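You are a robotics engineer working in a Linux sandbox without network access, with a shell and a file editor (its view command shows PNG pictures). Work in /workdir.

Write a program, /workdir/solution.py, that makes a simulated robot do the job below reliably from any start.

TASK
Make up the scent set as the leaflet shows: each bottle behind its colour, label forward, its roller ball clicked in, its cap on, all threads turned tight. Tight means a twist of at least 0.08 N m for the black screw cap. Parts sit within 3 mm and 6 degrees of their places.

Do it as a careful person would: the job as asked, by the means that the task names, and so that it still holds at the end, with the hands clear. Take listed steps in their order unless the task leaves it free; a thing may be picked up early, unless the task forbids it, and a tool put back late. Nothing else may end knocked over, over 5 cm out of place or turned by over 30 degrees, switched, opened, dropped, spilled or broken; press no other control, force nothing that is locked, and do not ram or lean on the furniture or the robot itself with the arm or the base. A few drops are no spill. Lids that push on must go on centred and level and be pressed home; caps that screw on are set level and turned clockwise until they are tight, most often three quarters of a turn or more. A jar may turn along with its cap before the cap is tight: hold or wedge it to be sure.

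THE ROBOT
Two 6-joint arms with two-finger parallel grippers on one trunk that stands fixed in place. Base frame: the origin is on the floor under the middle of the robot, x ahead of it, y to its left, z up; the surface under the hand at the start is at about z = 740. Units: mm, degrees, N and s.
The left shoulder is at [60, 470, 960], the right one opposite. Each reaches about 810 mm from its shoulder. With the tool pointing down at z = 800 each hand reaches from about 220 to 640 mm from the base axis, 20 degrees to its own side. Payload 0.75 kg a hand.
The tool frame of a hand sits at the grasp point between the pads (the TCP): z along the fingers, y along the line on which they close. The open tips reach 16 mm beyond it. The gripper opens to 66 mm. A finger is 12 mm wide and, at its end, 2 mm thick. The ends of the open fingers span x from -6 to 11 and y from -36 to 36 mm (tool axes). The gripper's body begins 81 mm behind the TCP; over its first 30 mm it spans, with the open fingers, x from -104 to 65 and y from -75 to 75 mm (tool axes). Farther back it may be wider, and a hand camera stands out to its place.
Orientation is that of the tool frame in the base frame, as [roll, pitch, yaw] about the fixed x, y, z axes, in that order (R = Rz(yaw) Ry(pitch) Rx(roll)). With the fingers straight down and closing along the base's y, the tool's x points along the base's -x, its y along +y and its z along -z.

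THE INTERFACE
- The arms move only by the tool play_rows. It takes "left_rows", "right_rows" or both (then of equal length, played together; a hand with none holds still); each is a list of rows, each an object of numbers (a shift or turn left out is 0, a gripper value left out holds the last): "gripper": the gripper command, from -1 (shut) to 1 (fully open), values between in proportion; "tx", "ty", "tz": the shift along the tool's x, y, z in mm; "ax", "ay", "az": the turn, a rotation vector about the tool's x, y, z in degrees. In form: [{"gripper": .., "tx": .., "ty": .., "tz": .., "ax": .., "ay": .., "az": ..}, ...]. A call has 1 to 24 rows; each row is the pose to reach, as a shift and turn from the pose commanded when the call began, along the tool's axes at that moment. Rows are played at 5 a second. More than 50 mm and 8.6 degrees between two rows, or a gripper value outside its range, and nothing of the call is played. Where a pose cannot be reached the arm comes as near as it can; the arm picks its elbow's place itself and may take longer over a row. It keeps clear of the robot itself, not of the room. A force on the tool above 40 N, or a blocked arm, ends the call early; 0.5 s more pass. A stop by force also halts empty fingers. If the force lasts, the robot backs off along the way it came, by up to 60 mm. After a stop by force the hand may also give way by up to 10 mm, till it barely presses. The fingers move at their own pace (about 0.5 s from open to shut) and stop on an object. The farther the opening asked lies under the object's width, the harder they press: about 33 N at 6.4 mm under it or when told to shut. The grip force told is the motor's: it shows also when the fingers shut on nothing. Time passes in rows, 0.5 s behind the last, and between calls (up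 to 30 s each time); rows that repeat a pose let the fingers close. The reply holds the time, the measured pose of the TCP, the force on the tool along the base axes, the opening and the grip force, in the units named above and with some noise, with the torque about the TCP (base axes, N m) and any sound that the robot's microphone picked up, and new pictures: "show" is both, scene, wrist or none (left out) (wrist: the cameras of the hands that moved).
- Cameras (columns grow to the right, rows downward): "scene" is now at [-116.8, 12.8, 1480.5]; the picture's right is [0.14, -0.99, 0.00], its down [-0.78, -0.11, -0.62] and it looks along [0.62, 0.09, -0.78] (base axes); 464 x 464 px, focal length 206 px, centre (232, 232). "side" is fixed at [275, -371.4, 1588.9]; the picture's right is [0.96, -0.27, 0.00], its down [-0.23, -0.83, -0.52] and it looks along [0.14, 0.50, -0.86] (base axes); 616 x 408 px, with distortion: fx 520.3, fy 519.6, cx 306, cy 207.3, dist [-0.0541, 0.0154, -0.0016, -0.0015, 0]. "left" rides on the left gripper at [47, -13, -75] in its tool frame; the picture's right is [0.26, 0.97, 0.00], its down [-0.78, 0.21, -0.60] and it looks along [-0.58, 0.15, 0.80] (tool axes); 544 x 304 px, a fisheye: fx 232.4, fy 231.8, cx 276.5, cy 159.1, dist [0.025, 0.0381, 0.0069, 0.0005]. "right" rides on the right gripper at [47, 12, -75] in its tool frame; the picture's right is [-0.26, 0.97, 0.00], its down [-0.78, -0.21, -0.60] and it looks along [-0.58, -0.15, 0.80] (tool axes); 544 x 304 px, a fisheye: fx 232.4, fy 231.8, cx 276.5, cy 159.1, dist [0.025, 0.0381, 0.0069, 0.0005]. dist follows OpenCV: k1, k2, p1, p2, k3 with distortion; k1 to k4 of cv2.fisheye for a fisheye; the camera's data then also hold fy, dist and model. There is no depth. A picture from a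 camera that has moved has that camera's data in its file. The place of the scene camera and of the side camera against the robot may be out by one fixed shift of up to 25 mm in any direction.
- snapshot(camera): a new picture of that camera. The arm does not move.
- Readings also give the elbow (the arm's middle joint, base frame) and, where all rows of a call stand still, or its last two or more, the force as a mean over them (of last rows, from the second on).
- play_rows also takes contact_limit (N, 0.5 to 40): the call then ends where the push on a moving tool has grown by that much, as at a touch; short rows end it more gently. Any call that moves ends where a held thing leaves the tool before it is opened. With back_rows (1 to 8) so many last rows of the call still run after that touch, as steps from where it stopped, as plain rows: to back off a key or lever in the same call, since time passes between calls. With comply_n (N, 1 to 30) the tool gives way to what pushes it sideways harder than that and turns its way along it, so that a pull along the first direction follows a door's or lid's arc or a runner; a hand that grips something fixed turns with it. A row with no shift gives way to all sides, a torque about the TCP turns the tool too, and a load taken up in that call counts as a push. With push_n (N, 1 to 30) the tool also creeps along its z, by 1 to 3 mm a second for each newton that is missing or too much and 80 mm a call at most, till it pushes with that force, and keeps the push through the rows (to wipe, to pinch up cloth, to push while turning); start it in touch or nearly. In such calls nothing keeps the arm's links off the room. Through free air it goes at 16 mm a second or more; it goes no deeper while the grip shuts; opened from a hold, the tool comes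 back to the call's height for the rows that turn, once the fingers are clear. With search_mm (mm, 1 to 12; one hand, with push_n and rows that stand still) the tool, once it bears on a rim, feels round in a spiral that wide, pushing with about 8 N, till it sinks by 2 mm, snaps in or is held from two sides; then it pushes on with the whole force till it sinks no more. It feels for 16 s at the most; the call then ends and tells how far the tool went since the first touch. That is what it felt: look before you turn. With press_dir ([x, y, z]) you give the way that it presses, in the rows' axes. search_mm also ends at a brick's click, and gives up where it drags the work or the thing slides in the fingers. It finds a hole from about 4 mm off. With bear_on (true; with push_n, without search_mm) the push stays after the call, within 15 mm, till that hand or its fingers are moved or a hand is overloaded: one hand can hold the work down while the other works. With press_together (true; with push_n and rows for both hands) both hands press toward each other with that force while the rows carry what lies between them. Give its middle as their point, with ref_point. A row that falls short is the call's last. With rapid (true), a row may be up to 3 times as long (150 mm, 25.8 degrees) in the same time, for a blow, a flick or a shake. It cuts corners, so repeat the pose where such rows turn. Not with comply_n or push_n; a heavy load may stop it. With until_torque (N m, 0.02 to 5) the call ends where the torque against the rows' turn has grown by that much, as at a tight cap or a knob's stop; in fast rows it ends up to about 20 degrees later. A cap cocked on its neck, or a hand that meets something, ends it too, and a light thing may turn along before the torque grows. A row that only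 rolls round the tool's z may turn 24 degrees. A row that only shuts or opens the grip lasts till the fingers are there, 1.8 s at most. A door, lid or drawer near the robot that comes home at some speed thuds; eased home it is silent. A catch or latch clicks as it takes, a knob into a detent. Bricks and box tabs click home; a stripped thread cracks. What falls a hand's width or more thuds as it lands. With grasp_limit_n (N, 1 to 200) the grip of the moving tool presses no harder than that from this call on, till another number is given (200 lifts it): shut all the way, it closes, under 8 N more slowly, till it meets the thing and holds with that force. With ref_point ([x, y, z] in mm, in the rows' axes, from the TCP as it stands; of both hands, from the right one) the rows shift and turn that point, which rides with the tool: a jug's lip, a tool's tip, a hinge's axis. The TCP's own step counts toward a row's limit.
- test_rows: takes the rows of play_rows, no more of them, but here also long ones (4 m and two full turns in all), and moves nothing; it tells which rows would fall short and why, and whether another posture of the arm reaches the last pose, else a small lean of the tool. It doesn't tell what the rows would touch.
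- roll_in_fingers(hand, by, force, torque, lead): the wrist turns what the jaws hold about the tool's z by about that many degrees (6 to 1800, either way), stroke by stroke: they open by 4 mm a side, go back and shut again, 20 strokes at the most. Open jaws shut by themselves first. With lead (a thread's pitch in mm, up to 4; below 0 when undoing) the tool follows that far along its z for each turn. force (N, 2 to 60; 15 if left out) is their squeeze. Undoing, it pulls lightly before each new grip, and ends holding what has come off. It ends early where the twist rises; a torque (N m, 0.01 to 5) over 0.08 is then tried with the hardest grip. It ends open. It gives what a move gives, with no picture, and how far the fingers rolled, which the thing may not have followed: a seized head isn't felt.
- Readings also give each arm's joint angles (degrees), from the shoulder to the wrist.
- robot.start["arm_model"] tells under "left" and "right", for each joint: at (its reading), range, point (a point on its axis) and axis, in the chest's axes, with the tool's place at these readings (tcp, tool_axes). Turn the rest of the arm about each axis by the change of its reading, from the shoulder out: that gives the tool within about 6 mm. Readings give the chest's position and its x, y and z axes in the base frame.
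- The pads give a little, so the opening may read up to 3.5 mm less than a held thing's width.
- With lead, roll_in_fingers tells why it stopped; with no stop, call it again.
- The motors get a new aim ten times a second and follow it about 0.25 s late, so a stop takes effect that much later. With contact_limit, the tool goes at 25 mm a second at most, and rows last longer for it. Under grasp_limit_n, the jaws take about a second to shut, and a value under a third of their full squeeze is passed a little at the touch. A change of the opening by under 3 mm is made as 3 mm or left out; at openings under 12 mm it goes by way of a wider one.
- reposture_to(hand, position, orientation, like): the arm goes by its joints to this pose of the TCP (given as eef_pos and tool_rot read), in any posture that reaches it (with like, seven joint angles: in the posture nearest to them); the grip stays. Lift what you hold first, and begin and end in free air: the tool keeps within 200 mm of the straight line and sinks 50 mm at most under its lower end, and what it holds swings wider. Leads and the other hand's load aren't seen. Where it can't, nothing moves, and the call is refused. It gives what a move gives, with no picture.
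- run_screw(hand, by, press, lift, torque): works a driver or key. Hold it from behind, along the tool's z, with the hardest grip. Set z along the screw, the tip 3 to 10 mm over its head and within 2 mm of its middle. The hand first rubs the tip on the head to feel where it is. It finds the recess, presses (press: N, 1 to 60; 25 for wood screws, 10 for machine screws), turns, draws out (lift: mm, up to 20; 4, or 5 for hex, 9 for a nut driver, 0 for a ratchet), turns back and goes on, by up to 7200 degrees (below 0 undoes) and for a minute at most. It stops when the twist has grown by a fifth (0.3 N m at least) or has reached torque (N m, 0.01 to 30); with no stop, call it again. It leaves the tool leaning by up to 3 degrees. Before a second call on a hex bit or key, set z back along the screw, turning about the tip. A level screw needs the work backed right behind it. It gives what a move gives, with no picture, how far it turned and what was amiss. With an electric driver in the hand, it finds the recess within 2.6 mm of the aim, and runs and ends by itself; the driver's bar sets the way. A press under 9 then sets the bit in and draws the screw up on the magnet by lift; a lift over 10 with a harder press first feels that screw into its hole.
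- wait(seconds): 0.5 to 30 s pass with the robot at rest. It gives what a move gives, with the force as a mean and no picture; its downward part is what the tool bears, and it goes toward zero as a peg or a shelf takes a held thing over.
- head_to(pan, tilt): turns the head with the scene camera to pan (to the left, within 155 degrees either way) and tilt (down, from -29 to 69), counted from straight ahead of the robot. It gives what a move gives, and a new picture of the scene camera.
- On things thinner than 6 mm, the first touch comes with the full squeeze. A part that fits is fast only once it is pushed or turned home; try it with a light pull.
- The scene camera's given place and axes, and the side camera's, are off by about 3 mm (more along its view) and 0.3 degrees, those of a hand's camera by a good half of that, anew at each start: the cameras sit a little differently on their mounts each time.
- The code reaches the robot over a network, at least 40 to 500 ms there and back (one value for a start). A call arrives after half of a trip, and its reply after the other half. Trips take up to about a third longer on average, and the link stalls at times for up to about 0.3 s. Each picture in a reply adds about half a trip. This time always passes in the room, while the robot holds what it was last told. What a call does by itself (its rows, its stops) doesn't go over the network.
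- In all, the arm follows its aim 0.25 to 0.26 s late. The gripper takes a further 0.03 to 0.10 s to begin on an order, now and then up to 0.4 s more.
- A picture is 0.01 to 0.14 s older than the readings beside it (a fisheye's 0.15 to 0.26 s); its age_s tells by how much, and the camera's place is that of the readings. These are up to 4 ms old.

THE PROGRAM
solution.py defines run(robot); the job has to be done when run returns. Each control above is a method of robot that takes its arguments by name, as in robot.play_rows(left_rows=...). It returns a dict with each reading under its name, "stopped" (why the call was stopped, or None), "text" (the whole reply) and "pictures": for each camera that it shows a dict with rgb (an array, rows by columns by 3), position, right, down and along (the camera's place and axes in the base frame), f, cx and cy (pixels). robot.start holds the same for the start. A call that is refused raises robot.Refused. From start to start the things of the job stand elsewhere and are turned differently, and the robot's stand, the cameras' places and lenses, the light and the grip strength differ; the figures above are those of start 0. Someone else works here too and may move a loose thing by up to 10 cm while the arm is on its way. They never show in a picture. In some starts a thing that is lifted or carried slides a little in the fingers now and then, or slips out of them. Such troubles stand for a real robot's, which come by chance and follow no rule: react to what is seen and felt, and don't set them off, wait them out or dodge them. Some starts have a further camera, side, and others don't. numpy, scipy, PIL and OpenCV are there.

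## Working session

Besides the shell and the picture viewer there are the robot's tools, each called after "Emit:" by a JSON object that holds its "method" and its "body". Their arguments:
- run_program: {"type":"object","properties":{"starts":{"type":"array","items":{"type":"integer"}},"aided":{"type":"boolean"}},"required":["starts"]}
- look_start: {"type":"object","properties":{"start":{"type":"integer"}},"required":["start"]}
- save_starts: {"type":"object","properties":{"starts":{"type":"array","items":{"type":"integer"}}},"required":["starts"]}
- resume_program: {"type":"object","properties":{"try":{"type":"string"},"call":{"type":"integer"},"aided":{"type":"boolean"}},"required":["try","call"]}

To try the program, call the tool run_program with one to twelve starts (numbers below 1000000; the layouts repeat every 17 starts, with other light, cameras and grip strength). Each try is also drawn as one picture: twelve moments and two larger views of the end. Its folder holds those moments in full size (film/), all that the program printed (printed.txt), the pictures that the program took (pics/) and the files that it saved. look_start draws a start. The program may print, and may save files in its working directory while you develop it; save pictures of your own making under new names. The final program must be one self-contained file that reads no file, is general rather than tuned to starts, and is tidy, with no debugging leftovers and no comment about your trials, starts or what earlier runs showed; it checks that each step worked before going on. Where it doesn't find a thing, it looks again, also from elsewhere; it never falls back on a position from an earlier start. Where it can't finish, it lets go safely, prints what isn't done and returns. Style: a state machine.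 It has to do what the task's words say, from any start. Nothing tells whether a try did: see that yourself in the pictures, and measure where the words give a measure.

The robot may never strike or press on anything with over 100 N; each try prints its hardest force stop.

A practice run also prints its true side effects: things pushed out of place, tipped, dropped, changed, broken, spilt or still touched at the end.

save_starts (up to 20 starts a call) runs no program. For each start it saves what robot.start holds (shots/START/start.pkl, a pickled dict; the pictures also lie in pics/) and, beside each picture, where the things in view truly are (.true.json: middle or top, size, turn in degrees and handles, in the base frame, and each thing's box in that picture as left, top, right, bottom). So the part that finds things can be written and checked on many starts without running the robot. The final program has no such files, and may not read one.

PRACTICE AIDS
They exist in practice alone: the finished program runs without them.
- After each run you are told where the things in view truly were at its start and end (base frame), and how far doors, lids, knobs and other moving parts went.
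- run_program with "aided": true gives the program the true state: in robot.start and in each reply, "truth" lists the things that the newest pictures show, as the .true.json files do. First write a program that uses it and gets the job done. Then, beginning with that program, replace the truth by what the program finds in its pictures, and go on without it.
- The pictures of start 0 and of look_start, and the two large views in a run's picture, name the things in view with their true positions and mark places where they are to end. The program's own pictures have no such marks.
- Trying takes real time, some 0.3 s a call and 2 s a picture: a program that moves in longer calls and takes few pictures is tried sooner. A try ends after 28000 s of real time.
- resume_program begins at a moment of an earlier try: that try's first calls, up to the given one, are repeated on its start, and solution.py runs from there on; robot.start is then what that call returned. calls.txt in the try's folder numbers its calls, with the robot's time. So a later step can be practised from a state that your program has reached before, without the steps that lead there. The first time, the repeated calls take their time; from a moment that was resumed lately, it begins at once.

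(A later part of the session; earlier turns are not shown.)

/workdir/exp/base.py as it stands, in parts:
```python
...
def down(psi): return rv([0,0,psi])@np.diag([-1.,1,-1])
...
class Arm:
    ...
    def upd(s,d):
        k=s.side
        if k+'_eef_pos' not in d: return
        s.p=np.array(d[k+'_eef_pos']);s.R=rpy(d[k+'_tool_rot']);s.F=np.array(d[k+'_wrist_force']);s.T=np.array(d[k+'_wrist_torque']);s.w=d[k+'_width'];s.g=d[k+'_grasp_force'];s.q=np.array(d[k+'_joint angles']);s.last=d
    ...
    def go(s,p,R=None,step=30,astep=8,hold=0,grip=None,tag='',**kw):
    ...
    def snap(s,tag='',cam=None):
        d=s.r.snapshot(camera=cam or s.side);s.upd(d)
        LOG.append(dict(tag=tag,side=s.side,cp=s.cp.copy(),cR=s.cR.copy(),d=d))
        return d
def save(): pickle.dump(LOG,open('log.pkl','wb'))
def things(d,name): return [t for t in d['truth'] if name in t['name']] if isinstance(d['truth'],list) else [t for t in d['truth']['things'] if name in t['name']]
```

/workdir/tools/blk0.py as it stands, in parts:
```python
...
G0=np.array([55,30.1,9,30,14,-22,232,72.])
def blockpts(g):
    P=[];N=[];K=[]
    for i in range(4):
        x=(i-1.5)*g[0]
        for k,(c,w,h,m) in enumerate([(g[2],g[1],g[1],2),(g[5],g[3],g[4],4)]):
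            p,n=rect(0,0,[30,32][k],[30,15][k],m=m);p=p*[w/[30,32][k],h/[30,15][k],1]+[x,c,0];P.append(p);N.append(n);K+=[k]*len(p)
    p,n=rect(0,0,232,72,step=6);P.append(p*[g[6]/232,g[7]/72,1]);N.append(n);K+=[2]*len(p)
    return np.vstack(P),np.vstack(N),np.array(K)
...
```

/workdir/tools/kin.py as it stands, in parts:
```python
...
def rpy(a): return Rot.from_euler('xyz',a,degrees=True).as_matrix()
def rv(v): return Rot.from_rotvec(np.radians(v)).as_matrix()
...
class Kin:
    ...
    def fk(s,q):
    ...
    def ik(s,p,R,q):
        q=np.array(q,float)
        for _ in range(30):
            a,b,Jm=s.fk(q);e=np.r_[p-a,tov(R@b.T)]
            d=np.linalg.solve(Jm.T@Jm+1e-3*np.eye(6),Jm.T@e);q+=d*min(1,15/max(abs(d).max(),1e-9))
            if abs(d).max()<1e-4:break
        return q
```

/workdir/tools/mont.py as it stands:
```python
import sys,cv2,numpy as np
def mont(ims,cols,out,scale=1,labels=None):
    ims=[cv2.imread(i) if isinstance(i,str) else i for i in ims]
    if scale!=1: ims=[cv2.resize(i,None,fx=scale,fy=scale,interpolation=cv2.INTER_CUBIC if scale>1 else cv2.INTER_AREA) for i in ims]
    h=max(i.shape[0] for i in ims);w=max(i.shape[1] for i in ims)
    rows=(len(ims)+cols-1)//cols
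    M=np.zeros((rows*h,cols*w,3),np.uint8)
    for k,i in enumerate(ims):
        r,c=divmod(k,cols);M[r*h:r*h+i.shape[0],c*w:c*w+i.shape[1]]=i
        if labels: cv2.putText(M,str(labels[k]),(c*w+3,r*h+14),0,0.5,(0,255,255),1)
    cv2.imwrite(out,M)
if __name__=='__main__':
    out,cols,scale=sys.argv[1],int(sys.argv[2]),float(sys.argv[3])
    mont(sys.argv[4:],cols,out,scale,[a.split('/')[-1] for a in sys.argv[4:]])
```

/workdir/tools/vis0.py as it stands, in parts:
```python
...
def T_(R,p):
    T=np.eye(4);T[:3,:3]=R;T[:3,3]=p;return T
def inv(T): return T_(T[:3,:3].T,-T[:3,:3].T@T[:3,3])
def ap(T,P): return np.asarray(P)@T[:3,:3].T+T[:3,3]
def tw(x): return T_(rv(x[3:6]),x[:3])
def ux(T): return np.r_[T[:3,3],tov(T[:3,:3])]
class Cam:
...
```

```bash
cd /workdir; cat > tools/cal3.py <<'E'
from blk0 import *
out=pickle.load(open('v/cal1.pkl','rb'))
P0,N0,KK=blockpts(G0)
def grav(K,q):
    p,R,_=K.fk(q);P=K.P;A=K.A
    ms=[(1,.8,(P[1]+P[2])/2),(2,.8,(P[2]*.4+P[4]*.6)),(4,.15,(P[4]+P[5])/2),(5,.6,p-R[:,2]*100-R[:,0]*15)]
    return np.array([sum(m*np.cross(c-P[j],[0,0,-9.81e-3])@A[j] for k,m,c in ms if k>=j) for j in range(6)])
for key,R in out.items():
    st=pickle.load(open(f'shots/{key[0]}/start.pkl','rb'));s=key[1];K=Kin(st,s);cam=Cam(st['pictures'][s])
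    M=inv(T_(rpy(st[s+'_tool_rot']),st[s+'_eef_pos']))@cam.T
    Tb={9:T_(rv([0,0,-5]),[422,7,786]),5:T_(rv([0,0,-112]),[419,76,787])}[key[0]]
    for r in R:
        Tr=r['Tc']@inv(M);r['qq']=K.ik(Tr[:3,3],Tr[:3,:3],r['q']);r['g']=grav(K,r['qq'])
        Jm=K.fk(r['qq'])[2];r['tau']=Jm.T@np.r_[np.array(r['d'][s+'_wrist_force'])/1000*180/np.pi,r['d'][s+'_wrist_torque']]
    def pose(x,r):
        q=r['qq']+x[6:12]+x[18:24]*r['g']+x[24:30]*np.tanh(r['tau']/[.3,1,1,.1,.5,.03])
        p,Rr,_=K.fk(q);return T_(Rr,p)@M@tw(x[12:18])
    for name,sig in [('off',[.5,.5,.5,.7,.7,.4]+[5]*6+[2,2,3,.2,.2,.2]+[1e-4]*12),('off+grav',[.5,.5,.5,.7,.7,.4]+[5]*6+[2,2,3,.2,.2,.2]+[2]*6+[1e-4]*6),('all',[.5,.5,.5,.7,.7,.4]+[5]*6+[2,2,3,.2,.2,.2]+[2]*6+[1]*6)]:
        def res(x,RR=R[:23]):
            return np.concatenate([ux(inv(M@tw(x[12:18])@inv(M))@M@inv(pose(x,r))@Tb@tw(x[:6])@inv(r['T'])@inv(M)@M@tw(x[12:18])@inv(M))/[.5,.5,.5,.2,.2,.2] for r in RR]+[x/sig])
        f=least_squares(res,np.zeros(30),loss='soft_l1');e=f.fun[:-30].reshape(-1,6)*[.5,.5,.5,.2,.2,.2]
        print(key,name,'rms',np.sqrt((e**2).mean(0)),'\n    blk',f.x[:6],'off',f.x[6:12],'eye',f.x[12:18],*(['grav',f.x[18:24]] if name!='off' else []),*(['bl',f.x[24:]] if name=='all' else []))
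    e=res(f.x,R[23:])[:-30].reshape(-1,6)*[.5,.5,.5,.2,.2,.2];print('   steps: mean',e.mean(0),'sd',e.std(0))
E
python3 tools/cal3.py
```

```text
(9, 'left') off rms [0.49 0.64 0.47 0.34 0.32 0.09] 
    blk [-0.14  0.09  0.03  0.27 -1.24  0.39] off [-0.82 -0.07 -0.27  1.49  1.33 -0.46] eye [ 0.54 -0.2  -1.7  -0.17 -0.02 -0.02]
(9, 'left') off+grav rms [0.49 0.58 0.48 0.34 0.32 0.09] 
    blk [-0.06  0.   -0.    0.32 -1.2   0.36] off [-0.81 -0.23  1.07  1.47  1.5  -0.46] eye [ 0.55 -0.6  -1.19 -0.2  -0.02 -0.02] grav [ 0.    0.03 -0.44  0.04  0.82  0.2 ]
(9, 'left') all rms [0.47 0.55 0.47 0.34 0.31 0.09] 
    blk [-0.05 -0.02 -0.01  0.3  -1.2   0.43] off [-0.81 -0.31  0.62  1.48  1.48 -0.38] eye [ 0.49 -0.61 -1.18 -0.2  -0.02 -0.02] grav [-0.    0.03 -0.31 -0.05  0.71  0.4 ] bl [ 0.04  0.02 -0.05 -0.03  0.06 -0.03]
   steps: mean [-0.26  0.49 -0.07  0.2   0.2   0.11] sd [0.18 0.22 0.26 0.05 0.07 0.04]
(9, 'right') off rms [0.38 0.46 0.33 0.25 0.2  0.09] 
    blk [ 0.05 -0.02 -0.02 -0.15 -0.72  0.87] off [ 1.95  0.12  0.13 -4.69 -1.67 -2.75] eye [ 1.26  0.   -2.74  0.03 -0.18 -0.14]
(9, 'right') off+grav rms [0.39 0.45 0.33 0.25 0.21 0.09] 
    blk [ 0.07  0.   -0.03 -0.19 -0.7   0.9 ] off [ 1.94 -0.08  0.63 -4.68 -1.6  -2.79] eye [ 1.26 -0.09 -2.6   0.02 -0.17 -0.13] grav [-0.    0.03 -0.17  0.24  0.28 -0.35]
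(9, 'right') all rms [0.38 0.44 0.33 0.25 0.21 0.09] 
    blk [ 0.06 -0.01 -0.03 -0.17 -0.7   0.89] off [ 1.94 -0.15  0.45 -4.66 -1.61 -2.79] eye [ 1.23 -0.22 -2.39  0.02 -0.18 -0.13] grav [-0.    0.03 -0.11  0.24  0.26 -0.3 ] bl [ 0.    0.01 -0.03  0.03  0.02 -0.01]
   steps: mean [-0.22 -0.11  0.07  0.05  0.23  0.02] sd [0.17 0.23 0.21 0.05 0.07 0.06]
(5, 'left') off rms [0.2  0.46 0.27 0.26 0.14 0.06] 
    blk [ 0.1   0.4  -0.06 -0.57  0.39 -0.41] off [-0.01  0.05 -0.43  0.8   0.09  2.73] eye [ 0.35  2.08  0.36 -0.02  0.04  0.02]
(5, 'left') off+grav rms [0.2  0.47 0.26 0.25 0.13 0.06] 
    blk [ 0.04  0.21 -0.02 -0.64  0.4  -0.4 ] off [-0.02  0.13 -0.58  0.83  0.12  2.72] eye [ 0.34  2.57 -0.37 -0.    0.04  0.02] grav [ 0.    0.    0.04 -0.1  -0.45  0.03]
(5, 'left') all rms [0.2  0.44 0.24 0.25 0.12 0.06] 
    blk [ 0.03  0.19 -0.02 -0.66  0.39 -0.38] off [-0.02  0.05 -0.66  0.85  0.16  2.73] eye [ 0.34  2.52 -0.28 -0.    0.04  0.02] grav [-0.    0.01  0.05 -0.26 -0.41  0.13] bl [-0.01  0.03 -0.02 -0.03  0.    0.01]
   steps: mean [-0.   -0.09  0.26  0.09  0.05 -0.01] sd [0.14 0.16 0.18 0.03 0.04 0.02]
(5, 'right') off rms [0.49 0.53 0.51 0.26 0.31 0.11] 
    blk [ 0.16 -0.07  0.03 -0.48  0.58 -0.34] off [ 0.5   0.38 -0.33 -1.86  0.68  0.75] eye [ 0.25 -0.97 -0.37 -0.35  0.03  0.02]
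(5, 'right') off+grav rms [0.53 0.5  0.5  0.26 0.31 0.09] 
    blk [ 0.1  -0.05  0.01 -0.43  0.51 -0.28] off [ 0.51  0.5   0.39 -1.92  0.77  0.71] eye [ 0.23 -0.51 -1.27 -0.31  0.02  0.02] grav [-0.    0.01 -0.26 -0.78 -0.13 -1.13]
(5, 'right') all rms [0.53 0.49 0.48 0.26 0.31 0.09] 
    blk [ 0.08 -0.05  0.01 -0.39  0.49 -0.25] off [ 0.53  0.44  0.25 -1.98  0.79  0.72] eye [ 0.28 -0.46 -1.21 -0.32  0.02  0.02] grav [ 0.    0.02 -0.22 -0.68 -0.12 -0.74] bl [ 0.02  0.01  0.   -0.03 -0.01  0.04]
   steps: mean [-0.74 -0.01  0.12  0.02  0.06 -0.02] sd [0.12 0.23 0.2  0.17 0.03 0.03]
```

```bash
cd /workdir; cat > tools/cal4.py <<'E'
from blk0 import *
out=pickle.load(open('v/cal1.pkl','rb'))
W,H=900,260
ims=[]
for key in [(9,'left'),(5,'left')]:
    R=out[key];st=pickle.load(open(f'shots/{key[0]}/start.pkl','rb'));s=key[1];K=Kin(st,s);cam=Cam(st['pictures'][s])
    M=inv(T_(rpy(st[s+'_tool_rot']),st[s+'_eef_pos']))@cam.T
    Q=[];C=[];TA=[]
    for r in R[22:]:
        Tr=r['Tc']@inv(M);Q.append(K.ik(Tr[:3,3],Tr[:3,:3],r['q']));C.append(K.ik(r['cp'],r['cR'],r['q']))
        Jm=K.fk(Q[-1])[2];TA.append(Jm.T@np.r_[np.array(r['d'][s+'_wrist_force'])/1000*180/np.pi,r['d'][s+'_wrist_torque']])
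    Q=np.array(Q);C=np.array(C);TA=np.array(TA)
    for j in range(6):
        im=np.full((H,W,3),255,np.uint8);m=C[:,j].mean()
        for v in np.arange(-3,3.1,1): cv2.line(im,(0,int(H/2-v*40)),(W,int(H/2-v*40)),(220,220,220))
        for a,col in((C[:,j]-m,(0,0,255)),(Q[:,j]-m,(255,0,0)),(TA[:,j]*[2,.5,.5,2,.5,10][j],(0,160,0))):
            pts=np.c_[np.arange(len(a))*18+10,H/2-a*40].astype(np.int32);cv2.polylines(im,[pts],False,col,1,cv2.LINE_AA)
            for p in pts:cv2.circle(im,tuple(map(int,p)),2,col,-1)
        cv2.putText(im,f'{key} j{j}',(5,15),0,.5,0);ims.append(im)
from mont import mont
mont([ims[i//2+6*(i%2)] for i in range(12)],2,'v/a.png')
E
python3 tools/cal4.py
```

```text
(no output)
```

View /workdir/v/a.png

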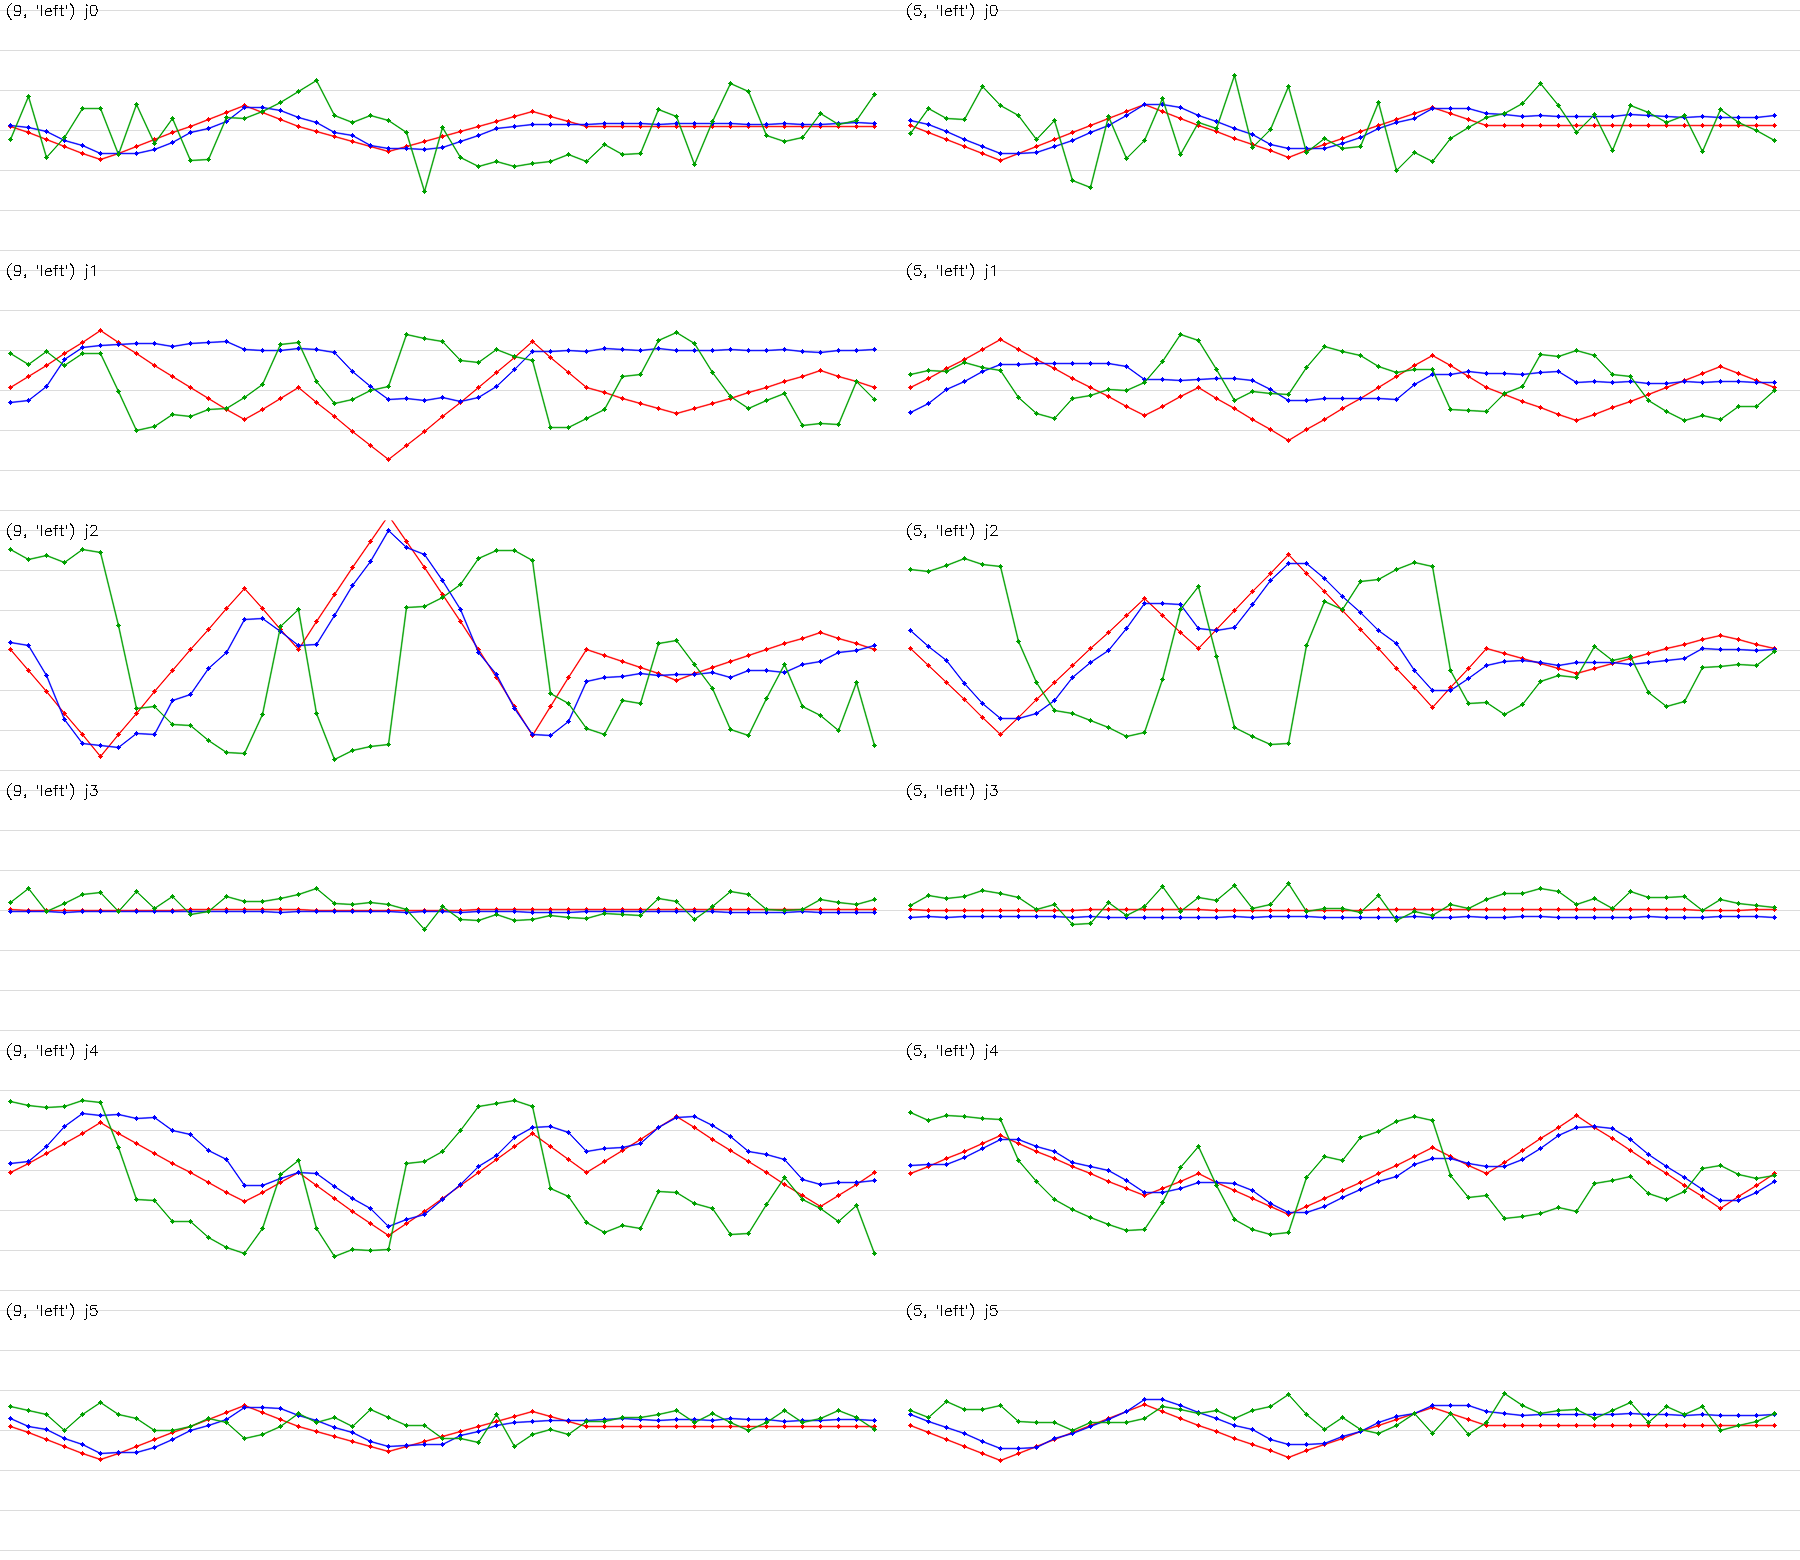

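```bash
cd /workdir; sed -i 's|^        print(f"{tag:10s} t=\(.*\)")$|        print(f"{tag:10s} t=\1",file=OUT,flush=True)|; s|^LOG=\[\]|LOG=[];OUT=open("out.txt","w")|' exp/base.py
cat > exp/e3.py <<'E'
def extra(d): return [x for x in d['text'].split('\n') if not x.startswith(('left_','right_','chest','head','time')) and 'allow a turn' not in x]
def run(robot):
    L=Arm(robot,'left');R=Arm(robot,'right')
    def P(*a): print(*a,file=OUT,flush=True)
    def blk(tag):
        d=L.snap(tag);P(things(d,'marble'));L.snap(tag,'side')
    R.go([300,-350,1000],down(0))
    for tgt in([400,120,900],[400,120,900],[402,121,880],[421,75,860]):
        d=robot.reposture_to(hand='left',position=tgt,orientation=[180,0,160]);L.upd(d);P('repost',d['time'],L.p,d['left_tool_rot'],L.F,extra(d))
    L.cp=np.array([421,75,860.]);L.cR=down(-20)
    tgt=np.array([423,78.5,815])
    L.go(tgt,down(-25.4),grip=.25,hold=1)
    e=L.p-tgt;L.go(tgt-e,hold=1);blk('above')
    L.go(L.cp+[0,0,-28],step=8,hold=1);blk('in')
    L.go(L.cp,grip=-1,hold=3);blk('shut')
    for i in range(4):
        L.go(L.cp+[0,0,15],step=6,hold=2,tag='lift');blk('lift')
    d=robot.wait(seconds=2);L.upd(d);P('wait',L.F,L.T)
    L.go(L.cp+[-100,30,0],down(40),step=10,astep=4,hold=2,tag='move');blk('moved')
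    L.go(L.cp+[0,0,-78],step=5,hold=2,tag='lower');blk('low')
    L.go(L.cp,grip=.25,hold=3)
    L.go(L.cp+[0,0,80],step=10,hold=2);blk('end')
    save()
E
cat exp/base.py exp/e3.py > solution.py
```

```text
(no output)
```

Emit:
{"method": "run_program", "body": {"starts": [5], "aided": true}}

```text
start 5: the program ran to its end; ended at 48 s after 38 calls; force stops 1, the hardest at 40 N; side effects: none; picture: runs/005_start5/film.png
truly, at the start (base frame, mm): marble tester block middle [419.0, 76.0, 770.0], turned -112.0 degrees; pink scent bottle middle [433.0, 325.0, 790.0], turned -95.0 degrees; green scent bottle middle [516.0, 249.0, 790.0], turned 27.0 degrees; purple scent bottle middle [436.0, 250.0, 790.0], turned -79.0 degrees; orange scent bottle middle [517.0, 347.0, 790.0], turned -115.0 degrees; roller ball middle [428.0, -106.0, 768.0], turned -88.0 degrees; black screw cap middle [422.0, -171.0, 769.0], turned -88.0 degrees; roller ball middle [472.0, -104.0, 768.0], turned -88.0 degrees; black screw cap middle [472.0, -181.0, 769.0], turned -88.0 degrees; roller ball middle [516.0, -102.0, 768.0], turned -88.0 degrees; black screw cap middle [522.0, -167.0, 769.0], turned -88.0 degrees; roller ball middle [560.0, -101.0, 768.0], turned -88.0 degrees; black screw cap middle [572.0, -177.0, 769.0], turned -88.0 degrees; blue work board middle [487.0, 77.0, 752.0], turned -88.0 degrees; scent set leaflet middle [725.0, 93.0, 873.0], turned -95.0 degrees
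truly, at the end (base frame, mm): marble tester block middle [420.0, 75.0, 770.0], turned -112.0 degrees; pink scent bottle middle [433.0, 325.0, 790.0], turned -95.0 degrees; green scent bottle middle [516.0, 249.0, 790.0], turned 27.0 degrees; purple scent bottle middle [436.0, 250.0, 790.0], turned -79.0 degrees; orange scent bottle middle [517.0, 347.0, 790.0], turned -115.0 degrees; roller ball middle [428.0, -106.0, 768.0], turned -88.0 degrees; black screw cap middle [422.0, -171.0, 769.0], turned -88.0 degrees; roller ball middle [472.0, -104.0, 768.0], turned -88.0 degrees; black screw cap middle [472.0, -181.0, 769.0], turned -88.0 degrees; roller ball middle [516.0, -102.0, 768.0], turned -88.0 degrees; black screw cap middle [522.0, -167.0, 769.0], turned -88.0 degrees; roller ball middle [560.0, -101.0, 768.0], turned -88.0 degrees; black screw cap middle [572.0, -177.0, 769.0], turned -88.0 degrees; blue work board middle [487.0, 77.0, 752.0], turned -88.0 degrees; scent set leaflet middle [725.0, 93.0, 873.0], turned -95.0 degrees
```

```bash
cd /workdir; cat $(ls -d runs/*start5 | tail -1)/out.txt | sed "s/'name': 'marble tester block', //; s/'size': .232.0, 72.0, 34.0., //"
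```

```text
           t=1.9 p=[ 301.  -348.7  999.6] e=[ 1.   1.3 -0.4] eR=[ 0.2  0.1 -0.1] F=[8.1 4.8 2.1] T=[-0.13 -0.02  0.02] w=66.0 g=0.0 stop=None
repost 3.1 [395.9 124.4 893.3] [179.4, -1.4, 160.5] [-9.  10.   0.7] []
repost 4.2 [396.4 123.6 892.6] [179.5, -1.2, 160.0] [-7.2  7.5  1.5] []
repost 5.3 [399.5 120.7 877.5] [179.8, -0.5, 159.9] [ 1.1 -1.3  4.7] []
repost 6.6 [418.1  78.3 852.1] [179.5, -1.0, 159.8] [-10.4  12.6  -0.7] []
           t=8.1 p=[420.4  79.7 811.2] e=[-2.6  1.2 -3.8] eR=[ 0.44  0.46 -0.  ] F=[ 1.9 -2.5  3.3] T=[0.21 0.23 0.03] w=41.0 g=0.1 stop=None
           t=9.4 p=[420.5  79.8 810.5] e=[-5.1  2.5 -8.3] eR=[ 0.7   0.77 -0.1 ] F=[-11.7  12.3   1.7] T=[-0.23 -0.22  0.04] w=41.0 g=0.0 stop=None
[{'centre': [419.0, 76.0, 770.0], 'yaw': -112.0, 'tilt': 0, 'foot_top_z': [753.0, 787.0]}]
           t=12.3 p=[421.6  79.  801.6] e=[-4.   1.7 10.8] eR=[0.61 0.6  0.8 ] F=[-10.5   9.5  25.4] T=[0.87 0.33 0.22] w=41.9 g=3.3 stop=None
[{'centre': [419.0, 76.0, 770.0], 'yaw': -112.0, 'tilt': 0, 'foot_top_z': [753.0, 787.0]}]
           t=14.4 p=[424.2  79.  801.2] e=[-1.4  1.7 10.4] eR=[0.49 0.1  0.4 ] F=[ 1.2 -0.8 -1.5] T=[-0.3  -0.14  0.01] w=37.0 g=0.0 stop=stopped in row 1 (left hand): the force on the tool passed its limit at 40 N (the readings are from after the stop); the commanded pose is now the measured one
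[{'centre': [419.0, 75.0, 770.0], 'yaw': -112.0, 'tilt': 4, 'foot_top_z': [750.0, 791.0]}]
lift       t=17.2 p=[420.5  84.2 802.7] e=[-5.1  6.9 -3.1] eR=[1.97 1.4  0.88] F=[ 0.8 -0.6 -8.1] T=[-0.17 -0.29 -0.08] w=37.0 g=0.0 stop=None
[{'centre': [420.0, 75.0, 770.0], 'yaw': -112.0, 'tilt': 0, 'foot_top_z': [753.0, 787.0]}]
lift       t=20.2 p=[420.5  84.3 818.3] e=[-5.1  7.  -2.5] eR=[1.93 1.31 0.88] F=[ 2.  -0.9 -7.9] T=[-0.13 -0.27 -0.06] w=37.0 g=0.0 stop=None
[{'centre': [420.0, 75.0, 770.0], 'yaw': -112.0, 'tilt': 0, 'foot_top_z': [753.0, 787.0]}]
lift       t=23.1 p=[420.9  83.9 833.8] e=[-4.7  6.6 -2. ] eR=[1.93 1.31 0.88] F=[ 1.8 -1.8 -6.4] T=[-0.18 -0.26 -0.03] w=37.0 g=0.1 stop=None
[{'centre': [420.0, 75.0, 770.0], 'yaw': -112.0, 'tilt': 0, 'foot_top_z': [753.0, 787.0]}]
lift       t=26.0 p=[420.9  83.2 848.7] e=[-4.7  5.9 -2.1] eR=[1.97 1.4  0.88] F=[ 1.8 -0.6 -6.9] T=[-0.16 -0.27 -0.04] w=37.0 g=0.0 stop=None
[{'centre': [420.0, 75.0, 770.0], 'yaw': -112.0, 'tilt': 0, 'foot_top_z': [753.0, 787.0]}]
wait [ 1.7 -0.9 -8.4] [-0.13 -0.26 -0.06]
move       t=34.6 p=[323.7 108.6 857.4] e=[-1.9  1.3  6.6] eR=[1.12 0.69 0.9 ] F=[ 6.3 -8.9 -5.2] T=[-0.04 -0.13 -0.03] w=37.0 g=0.0 stop=None
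[{'centre': [420.0, 75.0, 770.0], 'yaw': -112.0, 'tilt': 0, 'foot_top_z': [753.0, 787.0]}]
lower      t=40.0 p=[325.6 107.2 791. ] e=[ 0.  -0.1 18.2] eR=[ 0.06 -0.08  1.  ] F=[ 1.3 -1.3  5.2] T=[ 0.3   0.14 -0.09] w=37.0 g=0.1 stop=None
[{'centre': [420.0, 75.0, 770.0], 'yaw': -112.0, 'tilt': 0, 'foot_top_z': [753.0, 787.0]}]
           t=43.4 p=[324.3 106.9 790.1] e=[-1.3 -0.4 17.3] eR=[-0.01 -0.14  1.2 ] F=[ 1.8 -3.1  3. ] T=[0.2  0.25 0.04] w=41.0 g=0.1 stop=None
           t=46.3 p=[320.5 111.4 856. ] e=[-5.1  4.1  3.2] eR=[1.49 0.88 1.1 ] F=[ 1.3 -0.1 -8.6] T=[-0.31 -0.09  0.04] w=41.0 g=0.0 stop=None
[{'centre': [420.0, 75.0, 770.0], 'yaw': -112.0, 'tilt': 0, 'foot_top_z': [753.0, 787.0]}]
```

```bash
cd /workdir; sed -i 's/tgt=np.array(\[423,78.5,815\])/tgt=np.array([432,73,815])/; s/L.go(L.cp+\[0,0,-28\],step=8,hold=1)/L.go(L.cp+[0,0,-33],step=8,hold=1)/' exp/e3.py; cat exp/base.py exp/e3.py > solution.py
```

```text
(no output)
```

Emit:
{"method": "run_program", "body": {"starts": [5], "aided": true}}

```text
start 5: the program ran to its end; ended at 43 s after 38 calls; force stops 2, the hardest at 56 N; side effects: none; picture: runs/006_start5/film.png
truly, at the start (base frame, mm): marble tester block middle [419.0, 76.0, 770.0], turned -112.0 degrees; pink scent bottle middle [433.0, 325.0, 790.0], turned -95.0 degrees; green scent bottle middle [516.0, 249.0, 790.0], turned 27.0 degrees; purple scent bottle middle [436.0, 250.0, 790.0], turned -79.0 degrees; orange scent bottle middle [517.0, 347.0, 790.0], turned -115.0 degrees; roller ball middle [428.0, -106.0, 768.0], turned -88.0 degrees; black screw cap middle [422.0, -171.0, 769.0], turned -88.0 degrees; roller ball middle [472.0, -104.0, 768.0], turned -88.0 degrees; black screw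 cap middle [472.0, -181.0, 769.0], turned -88.0 degrees; roller ball middle [516.0, -102.0, 768.0], turned -88.0 degrees; black screw cap middle [522.0, -167.0, 769.0], turned -88.0 degrees; roller ball middle [560.0, -101.0, 768.0], turned -88.0 degrees; black screw cap middle [572.0, -177.0, 769.0], turned -88.0 degrees; blue work board middle [487.0, 77.0, 752.0], turned -88.0 degrees; scent set leaflet middle [725.0, 93.0, 873.0], turned -95.0 degrees
truly, at the end (base frame, mm): marble tester block middle [410.0, 89.0, 770.0], turned -114.0 degrees; pink scent bottle middle [433.0, 325.0, 790.0], turned -95.0 degrees; green scent bottle middle [516.0, 249.0, 790.0], turned 27.0 degrees; purple scent bottle middle [436.0, 250.0, 790.0], turned -79.0 degrees; orange scent bottle middle [517.0, 347.0, 790.0], turned -115.0 degrees; roller ball middle [428.0, -106.0, 768.0], turned -88.0 degrees; black screw cap middle [422.0, -171.0, 769.0], turned -88.0 degrees; roller ball middle [472.0, -104.0, 768.0], turned -88.0 degrees; black screw cap middle [472.0, -181.0, 769.0], turned -88.0 degrees; roller ball middle [516.0, -102.0, 768.0], turned -88.0 degrees; black screw cap middle [522.0, -167.0, 769.0], turned -88.0 degrees; roller ball middle [560.0, -101.0, 768.0], turned -88.0 degrees; black screw cap middle [572.0, -177.0, 769.0], turned -88.0 degrees; blue work board middle [487.0, 77.0, 752.0], turned -88.0 degrees; scent set leaflet middle [725.0, 93.0, 873.0], turned -95.0 degrees
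```

```bash
cd /workdir; tail -n +6 $(ls -d runs/*start5 | tail -1)/out.txt | sed "s/'name': 'marble tester block', //; s/'size': .232.0, 72.0, 34.0., //"
```

```text
           t=8.1 p=[426.7  77.1 807.5] e=[-5.3  4.1 -7.5] eR=[0.92 1.01 0.3 ] F=[-9.7 10.   1.9] T=[0.19 0.26 0.03] w=41.0 g=0.1 stop=None
           t=9.4 p=[432.6  71.3 814.1] e=[-4.7  2.4 -8.4] eR=[0.7  0.78 0.2 ] F=[-12.8  13.4   1.5] T=[-0.25 -0.19  0.04] w=41.0 g=0.0 stop=None
[{'centre': [419.0, 76.0, 770.0], 'yaw': -112.0, 'tilt': 0, 'foot_top_z': [753.0, 787.0]}]
           t=12.5 p=[434.1  70.2 785.5] e=[-3.2  1.3 -4. ] eR=[0.44 0.46 0.2 ] F=[ 1.1 -2.2  4.4] T=[0.18 0.24 0.05] w=41.0 g=0.1 stop=None
[{'centre': [419.0, 76.0, 770.0], 'yaw': -112.0, 'tilt': 0, 'foot_top_z': [753.0, 787.0]}]
           t=15.3 p=[435.4  72.1 785. ] e=[-1.9  3.2 -4.5] eR=[0.66 0.46 0.3 ] F=[-7.   6.8  6. ] T=[0.53 0.03 0.02] w=25.4 g=33.1 stop=None
[{'centre': [420.0, 76.0, 770.0], 'yaw': -112.0, 'tilt': 0, 'foot_top_z': [753.0, 787.0]}]
lift       t=18.2 p=[432.9  74.  785.2] e=[ -4.4   5.1 -19.3] eR=[ 1.28  1.05 -0.01] F=[ 0.  -0.3 -8.5] T=[-0.28 -0.56 -0.08] w=25.4 g=33.0 stop=None
[{'centre': [417.0, 78.0, 770.0], 'yaw': -113.0, 'tilt': 0, 'foot_top_z': [753.0, 787.0]}]
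lift       t=21.1 p=[428.3  78.1 785.7] e=[ -9.    9.2 -33.8] eR=[2.48 2.48 0.77] F=[  2.6  -2.1 -16.7] T=[-0.51 -0.41  0.08] w=25.4 g=32.9 stop=None
[{'centre': [412.0, 82.0, 771.0], 'yaw': -112.0, 'tilt': 1, 'foot_top_z': [753.0, 789.0]}]
lift       t=24.0 p=[424.9  81.9 788.4] e=[-12.4  13.  -46.1] eR=[3.76 3.54 0.42] F=[  5.9  -6.6 -21.9] T=[-0.35 -0.33  0.06] w=25.4 g=33.2 stop=None
[{'centre': [409.0, 86.0, 774.0], 'yaw': -112.0, 'tilt': 3, 'foot_top_z': [754.0, 794.0]}]
lift       t=26.9 p=[425.1  81.9 795.4] e=[-12.2  13.  -54.1] eR=[4.37 4.13 0.39] F=[ 11.4 -12.  -26.8] T=[-0.35 -0.37  0.03] w=25.4 g=33.1 stop=None
[{'centre': [409.0, 86.0, 781.0], 'yaw': -112.0, 'tilt': 4, 'foot_top_z': [760.0, 803.0]}]
wait [ 11.4 -11.4 -27.8] [-0.35 -0.33  0.  ]
move       t=32.0 p=[422.1  85.8 789.3] e=[ 84.8 -13.1 -60.2] eR=[  1.89   6.97 -64.07] F=[-15.2  16.5  -7.1] T=[-0.46 -0.27 -0.01] w=25.4 g=32.6 stop=stopped in row 2 (left hand): the force on the tool passed its limit at 40 N (the readings are from after the stop); the commanded pose is now the measured one
[{'centre': [406.0, 90.0, 774.0], 'yaw': -111.0, 'tilt': 3, 'foot_top_z': [753.0, 796.0]}]
lower      t=35.9 p=[426.4  85.4 786.3] e=[ 89.1 -13.5  14.8] eR=[  1.39   5.28 -66.33] F=[-1.5  0.8  1.6] T=[-0.53 -0.21 -0.06] w=25.4 g=32.6 stop=stopped in row 11 (left hand): the force on the tool passed its limit at 56 N (the readings are from after the stop); the commanded pose is now the measured one
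[{'centre': [410.0, 90.0, 771.0], 'yaw': -114.0, 'tilt': 1, 'foot_top_z': [753.0, 789.0]}]
           t=38.7 p=[427.3  88.  786.4] e=[ 90.  -10.9  14.9] eR=[  1.47   5.61 -66.64] F=[-2.   1.8  2.9] T=[-0.37 -0.16 -0.12] w=40.9 g=0.0 stop=None
           t=41.5 p=[430.4  83.9 852.2] e=[ 93.1 -15.    0.7] eR=[  1.73   6.82 -66.25] F=[ 1.2 -0.9 -8. ] T=[-0.19 -0.26  0.  ] w=41.4 g=0.1 stop=None
[{'centre': [410.0, 89.0, 770.0], 'yaw': -114.0, 'tilt': 0, 'foot_top_z': [753.0, 787.0]}]
```

```bash
cd /workdir; cat > tools/top.py <<'E'
from vis0 import *
import pickle
from mont import mont
ims=[]
for s in [1,2,4,7,8,9,11,12,14,15,16,13]:
    d=pickle.load(open(f'shots/{s}/start.pkl','rb'));p=d['pictures']['side'];c=Cam(p)
    Y,X=np.meshgrid(np.arange(700,-500,-2.),np.arange(900,50,-2.))
    P=ap(inv(c.T),np.stack([X,Y,0*X+740],-1));m=P[...,:2]/P[...,2:];r2=(m**2).sum(-1,keepdims=True);uv=(m*(1+p['dist'][0]*r2+p['dist'][1]*r2*r2)*c.f+c.c).astype(np.float32)
    im=cv2.remap(c.rgb,uv[...,0],uv[...,1],cv2.INTER_LINEAR)[:,:,::-1].copy()
    for x in (200,250,300,350): cv2.line(im,(0,(900-x)//2),(600,(900-x)//2),(0,255,255) if x%100==0 else (0,120,120),1)
    for sy in(470,-470): cv2.circle(im,((700-sy)//2,(900-60)//2),295,(0,0,255),1)
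    ims.append(im)
mont(ims,3,'v/a.png',1,[1,2,4,7,8,9,11,12,14,15,16,13])
E
python3 tools/top.py
```

```text
(no output)
```

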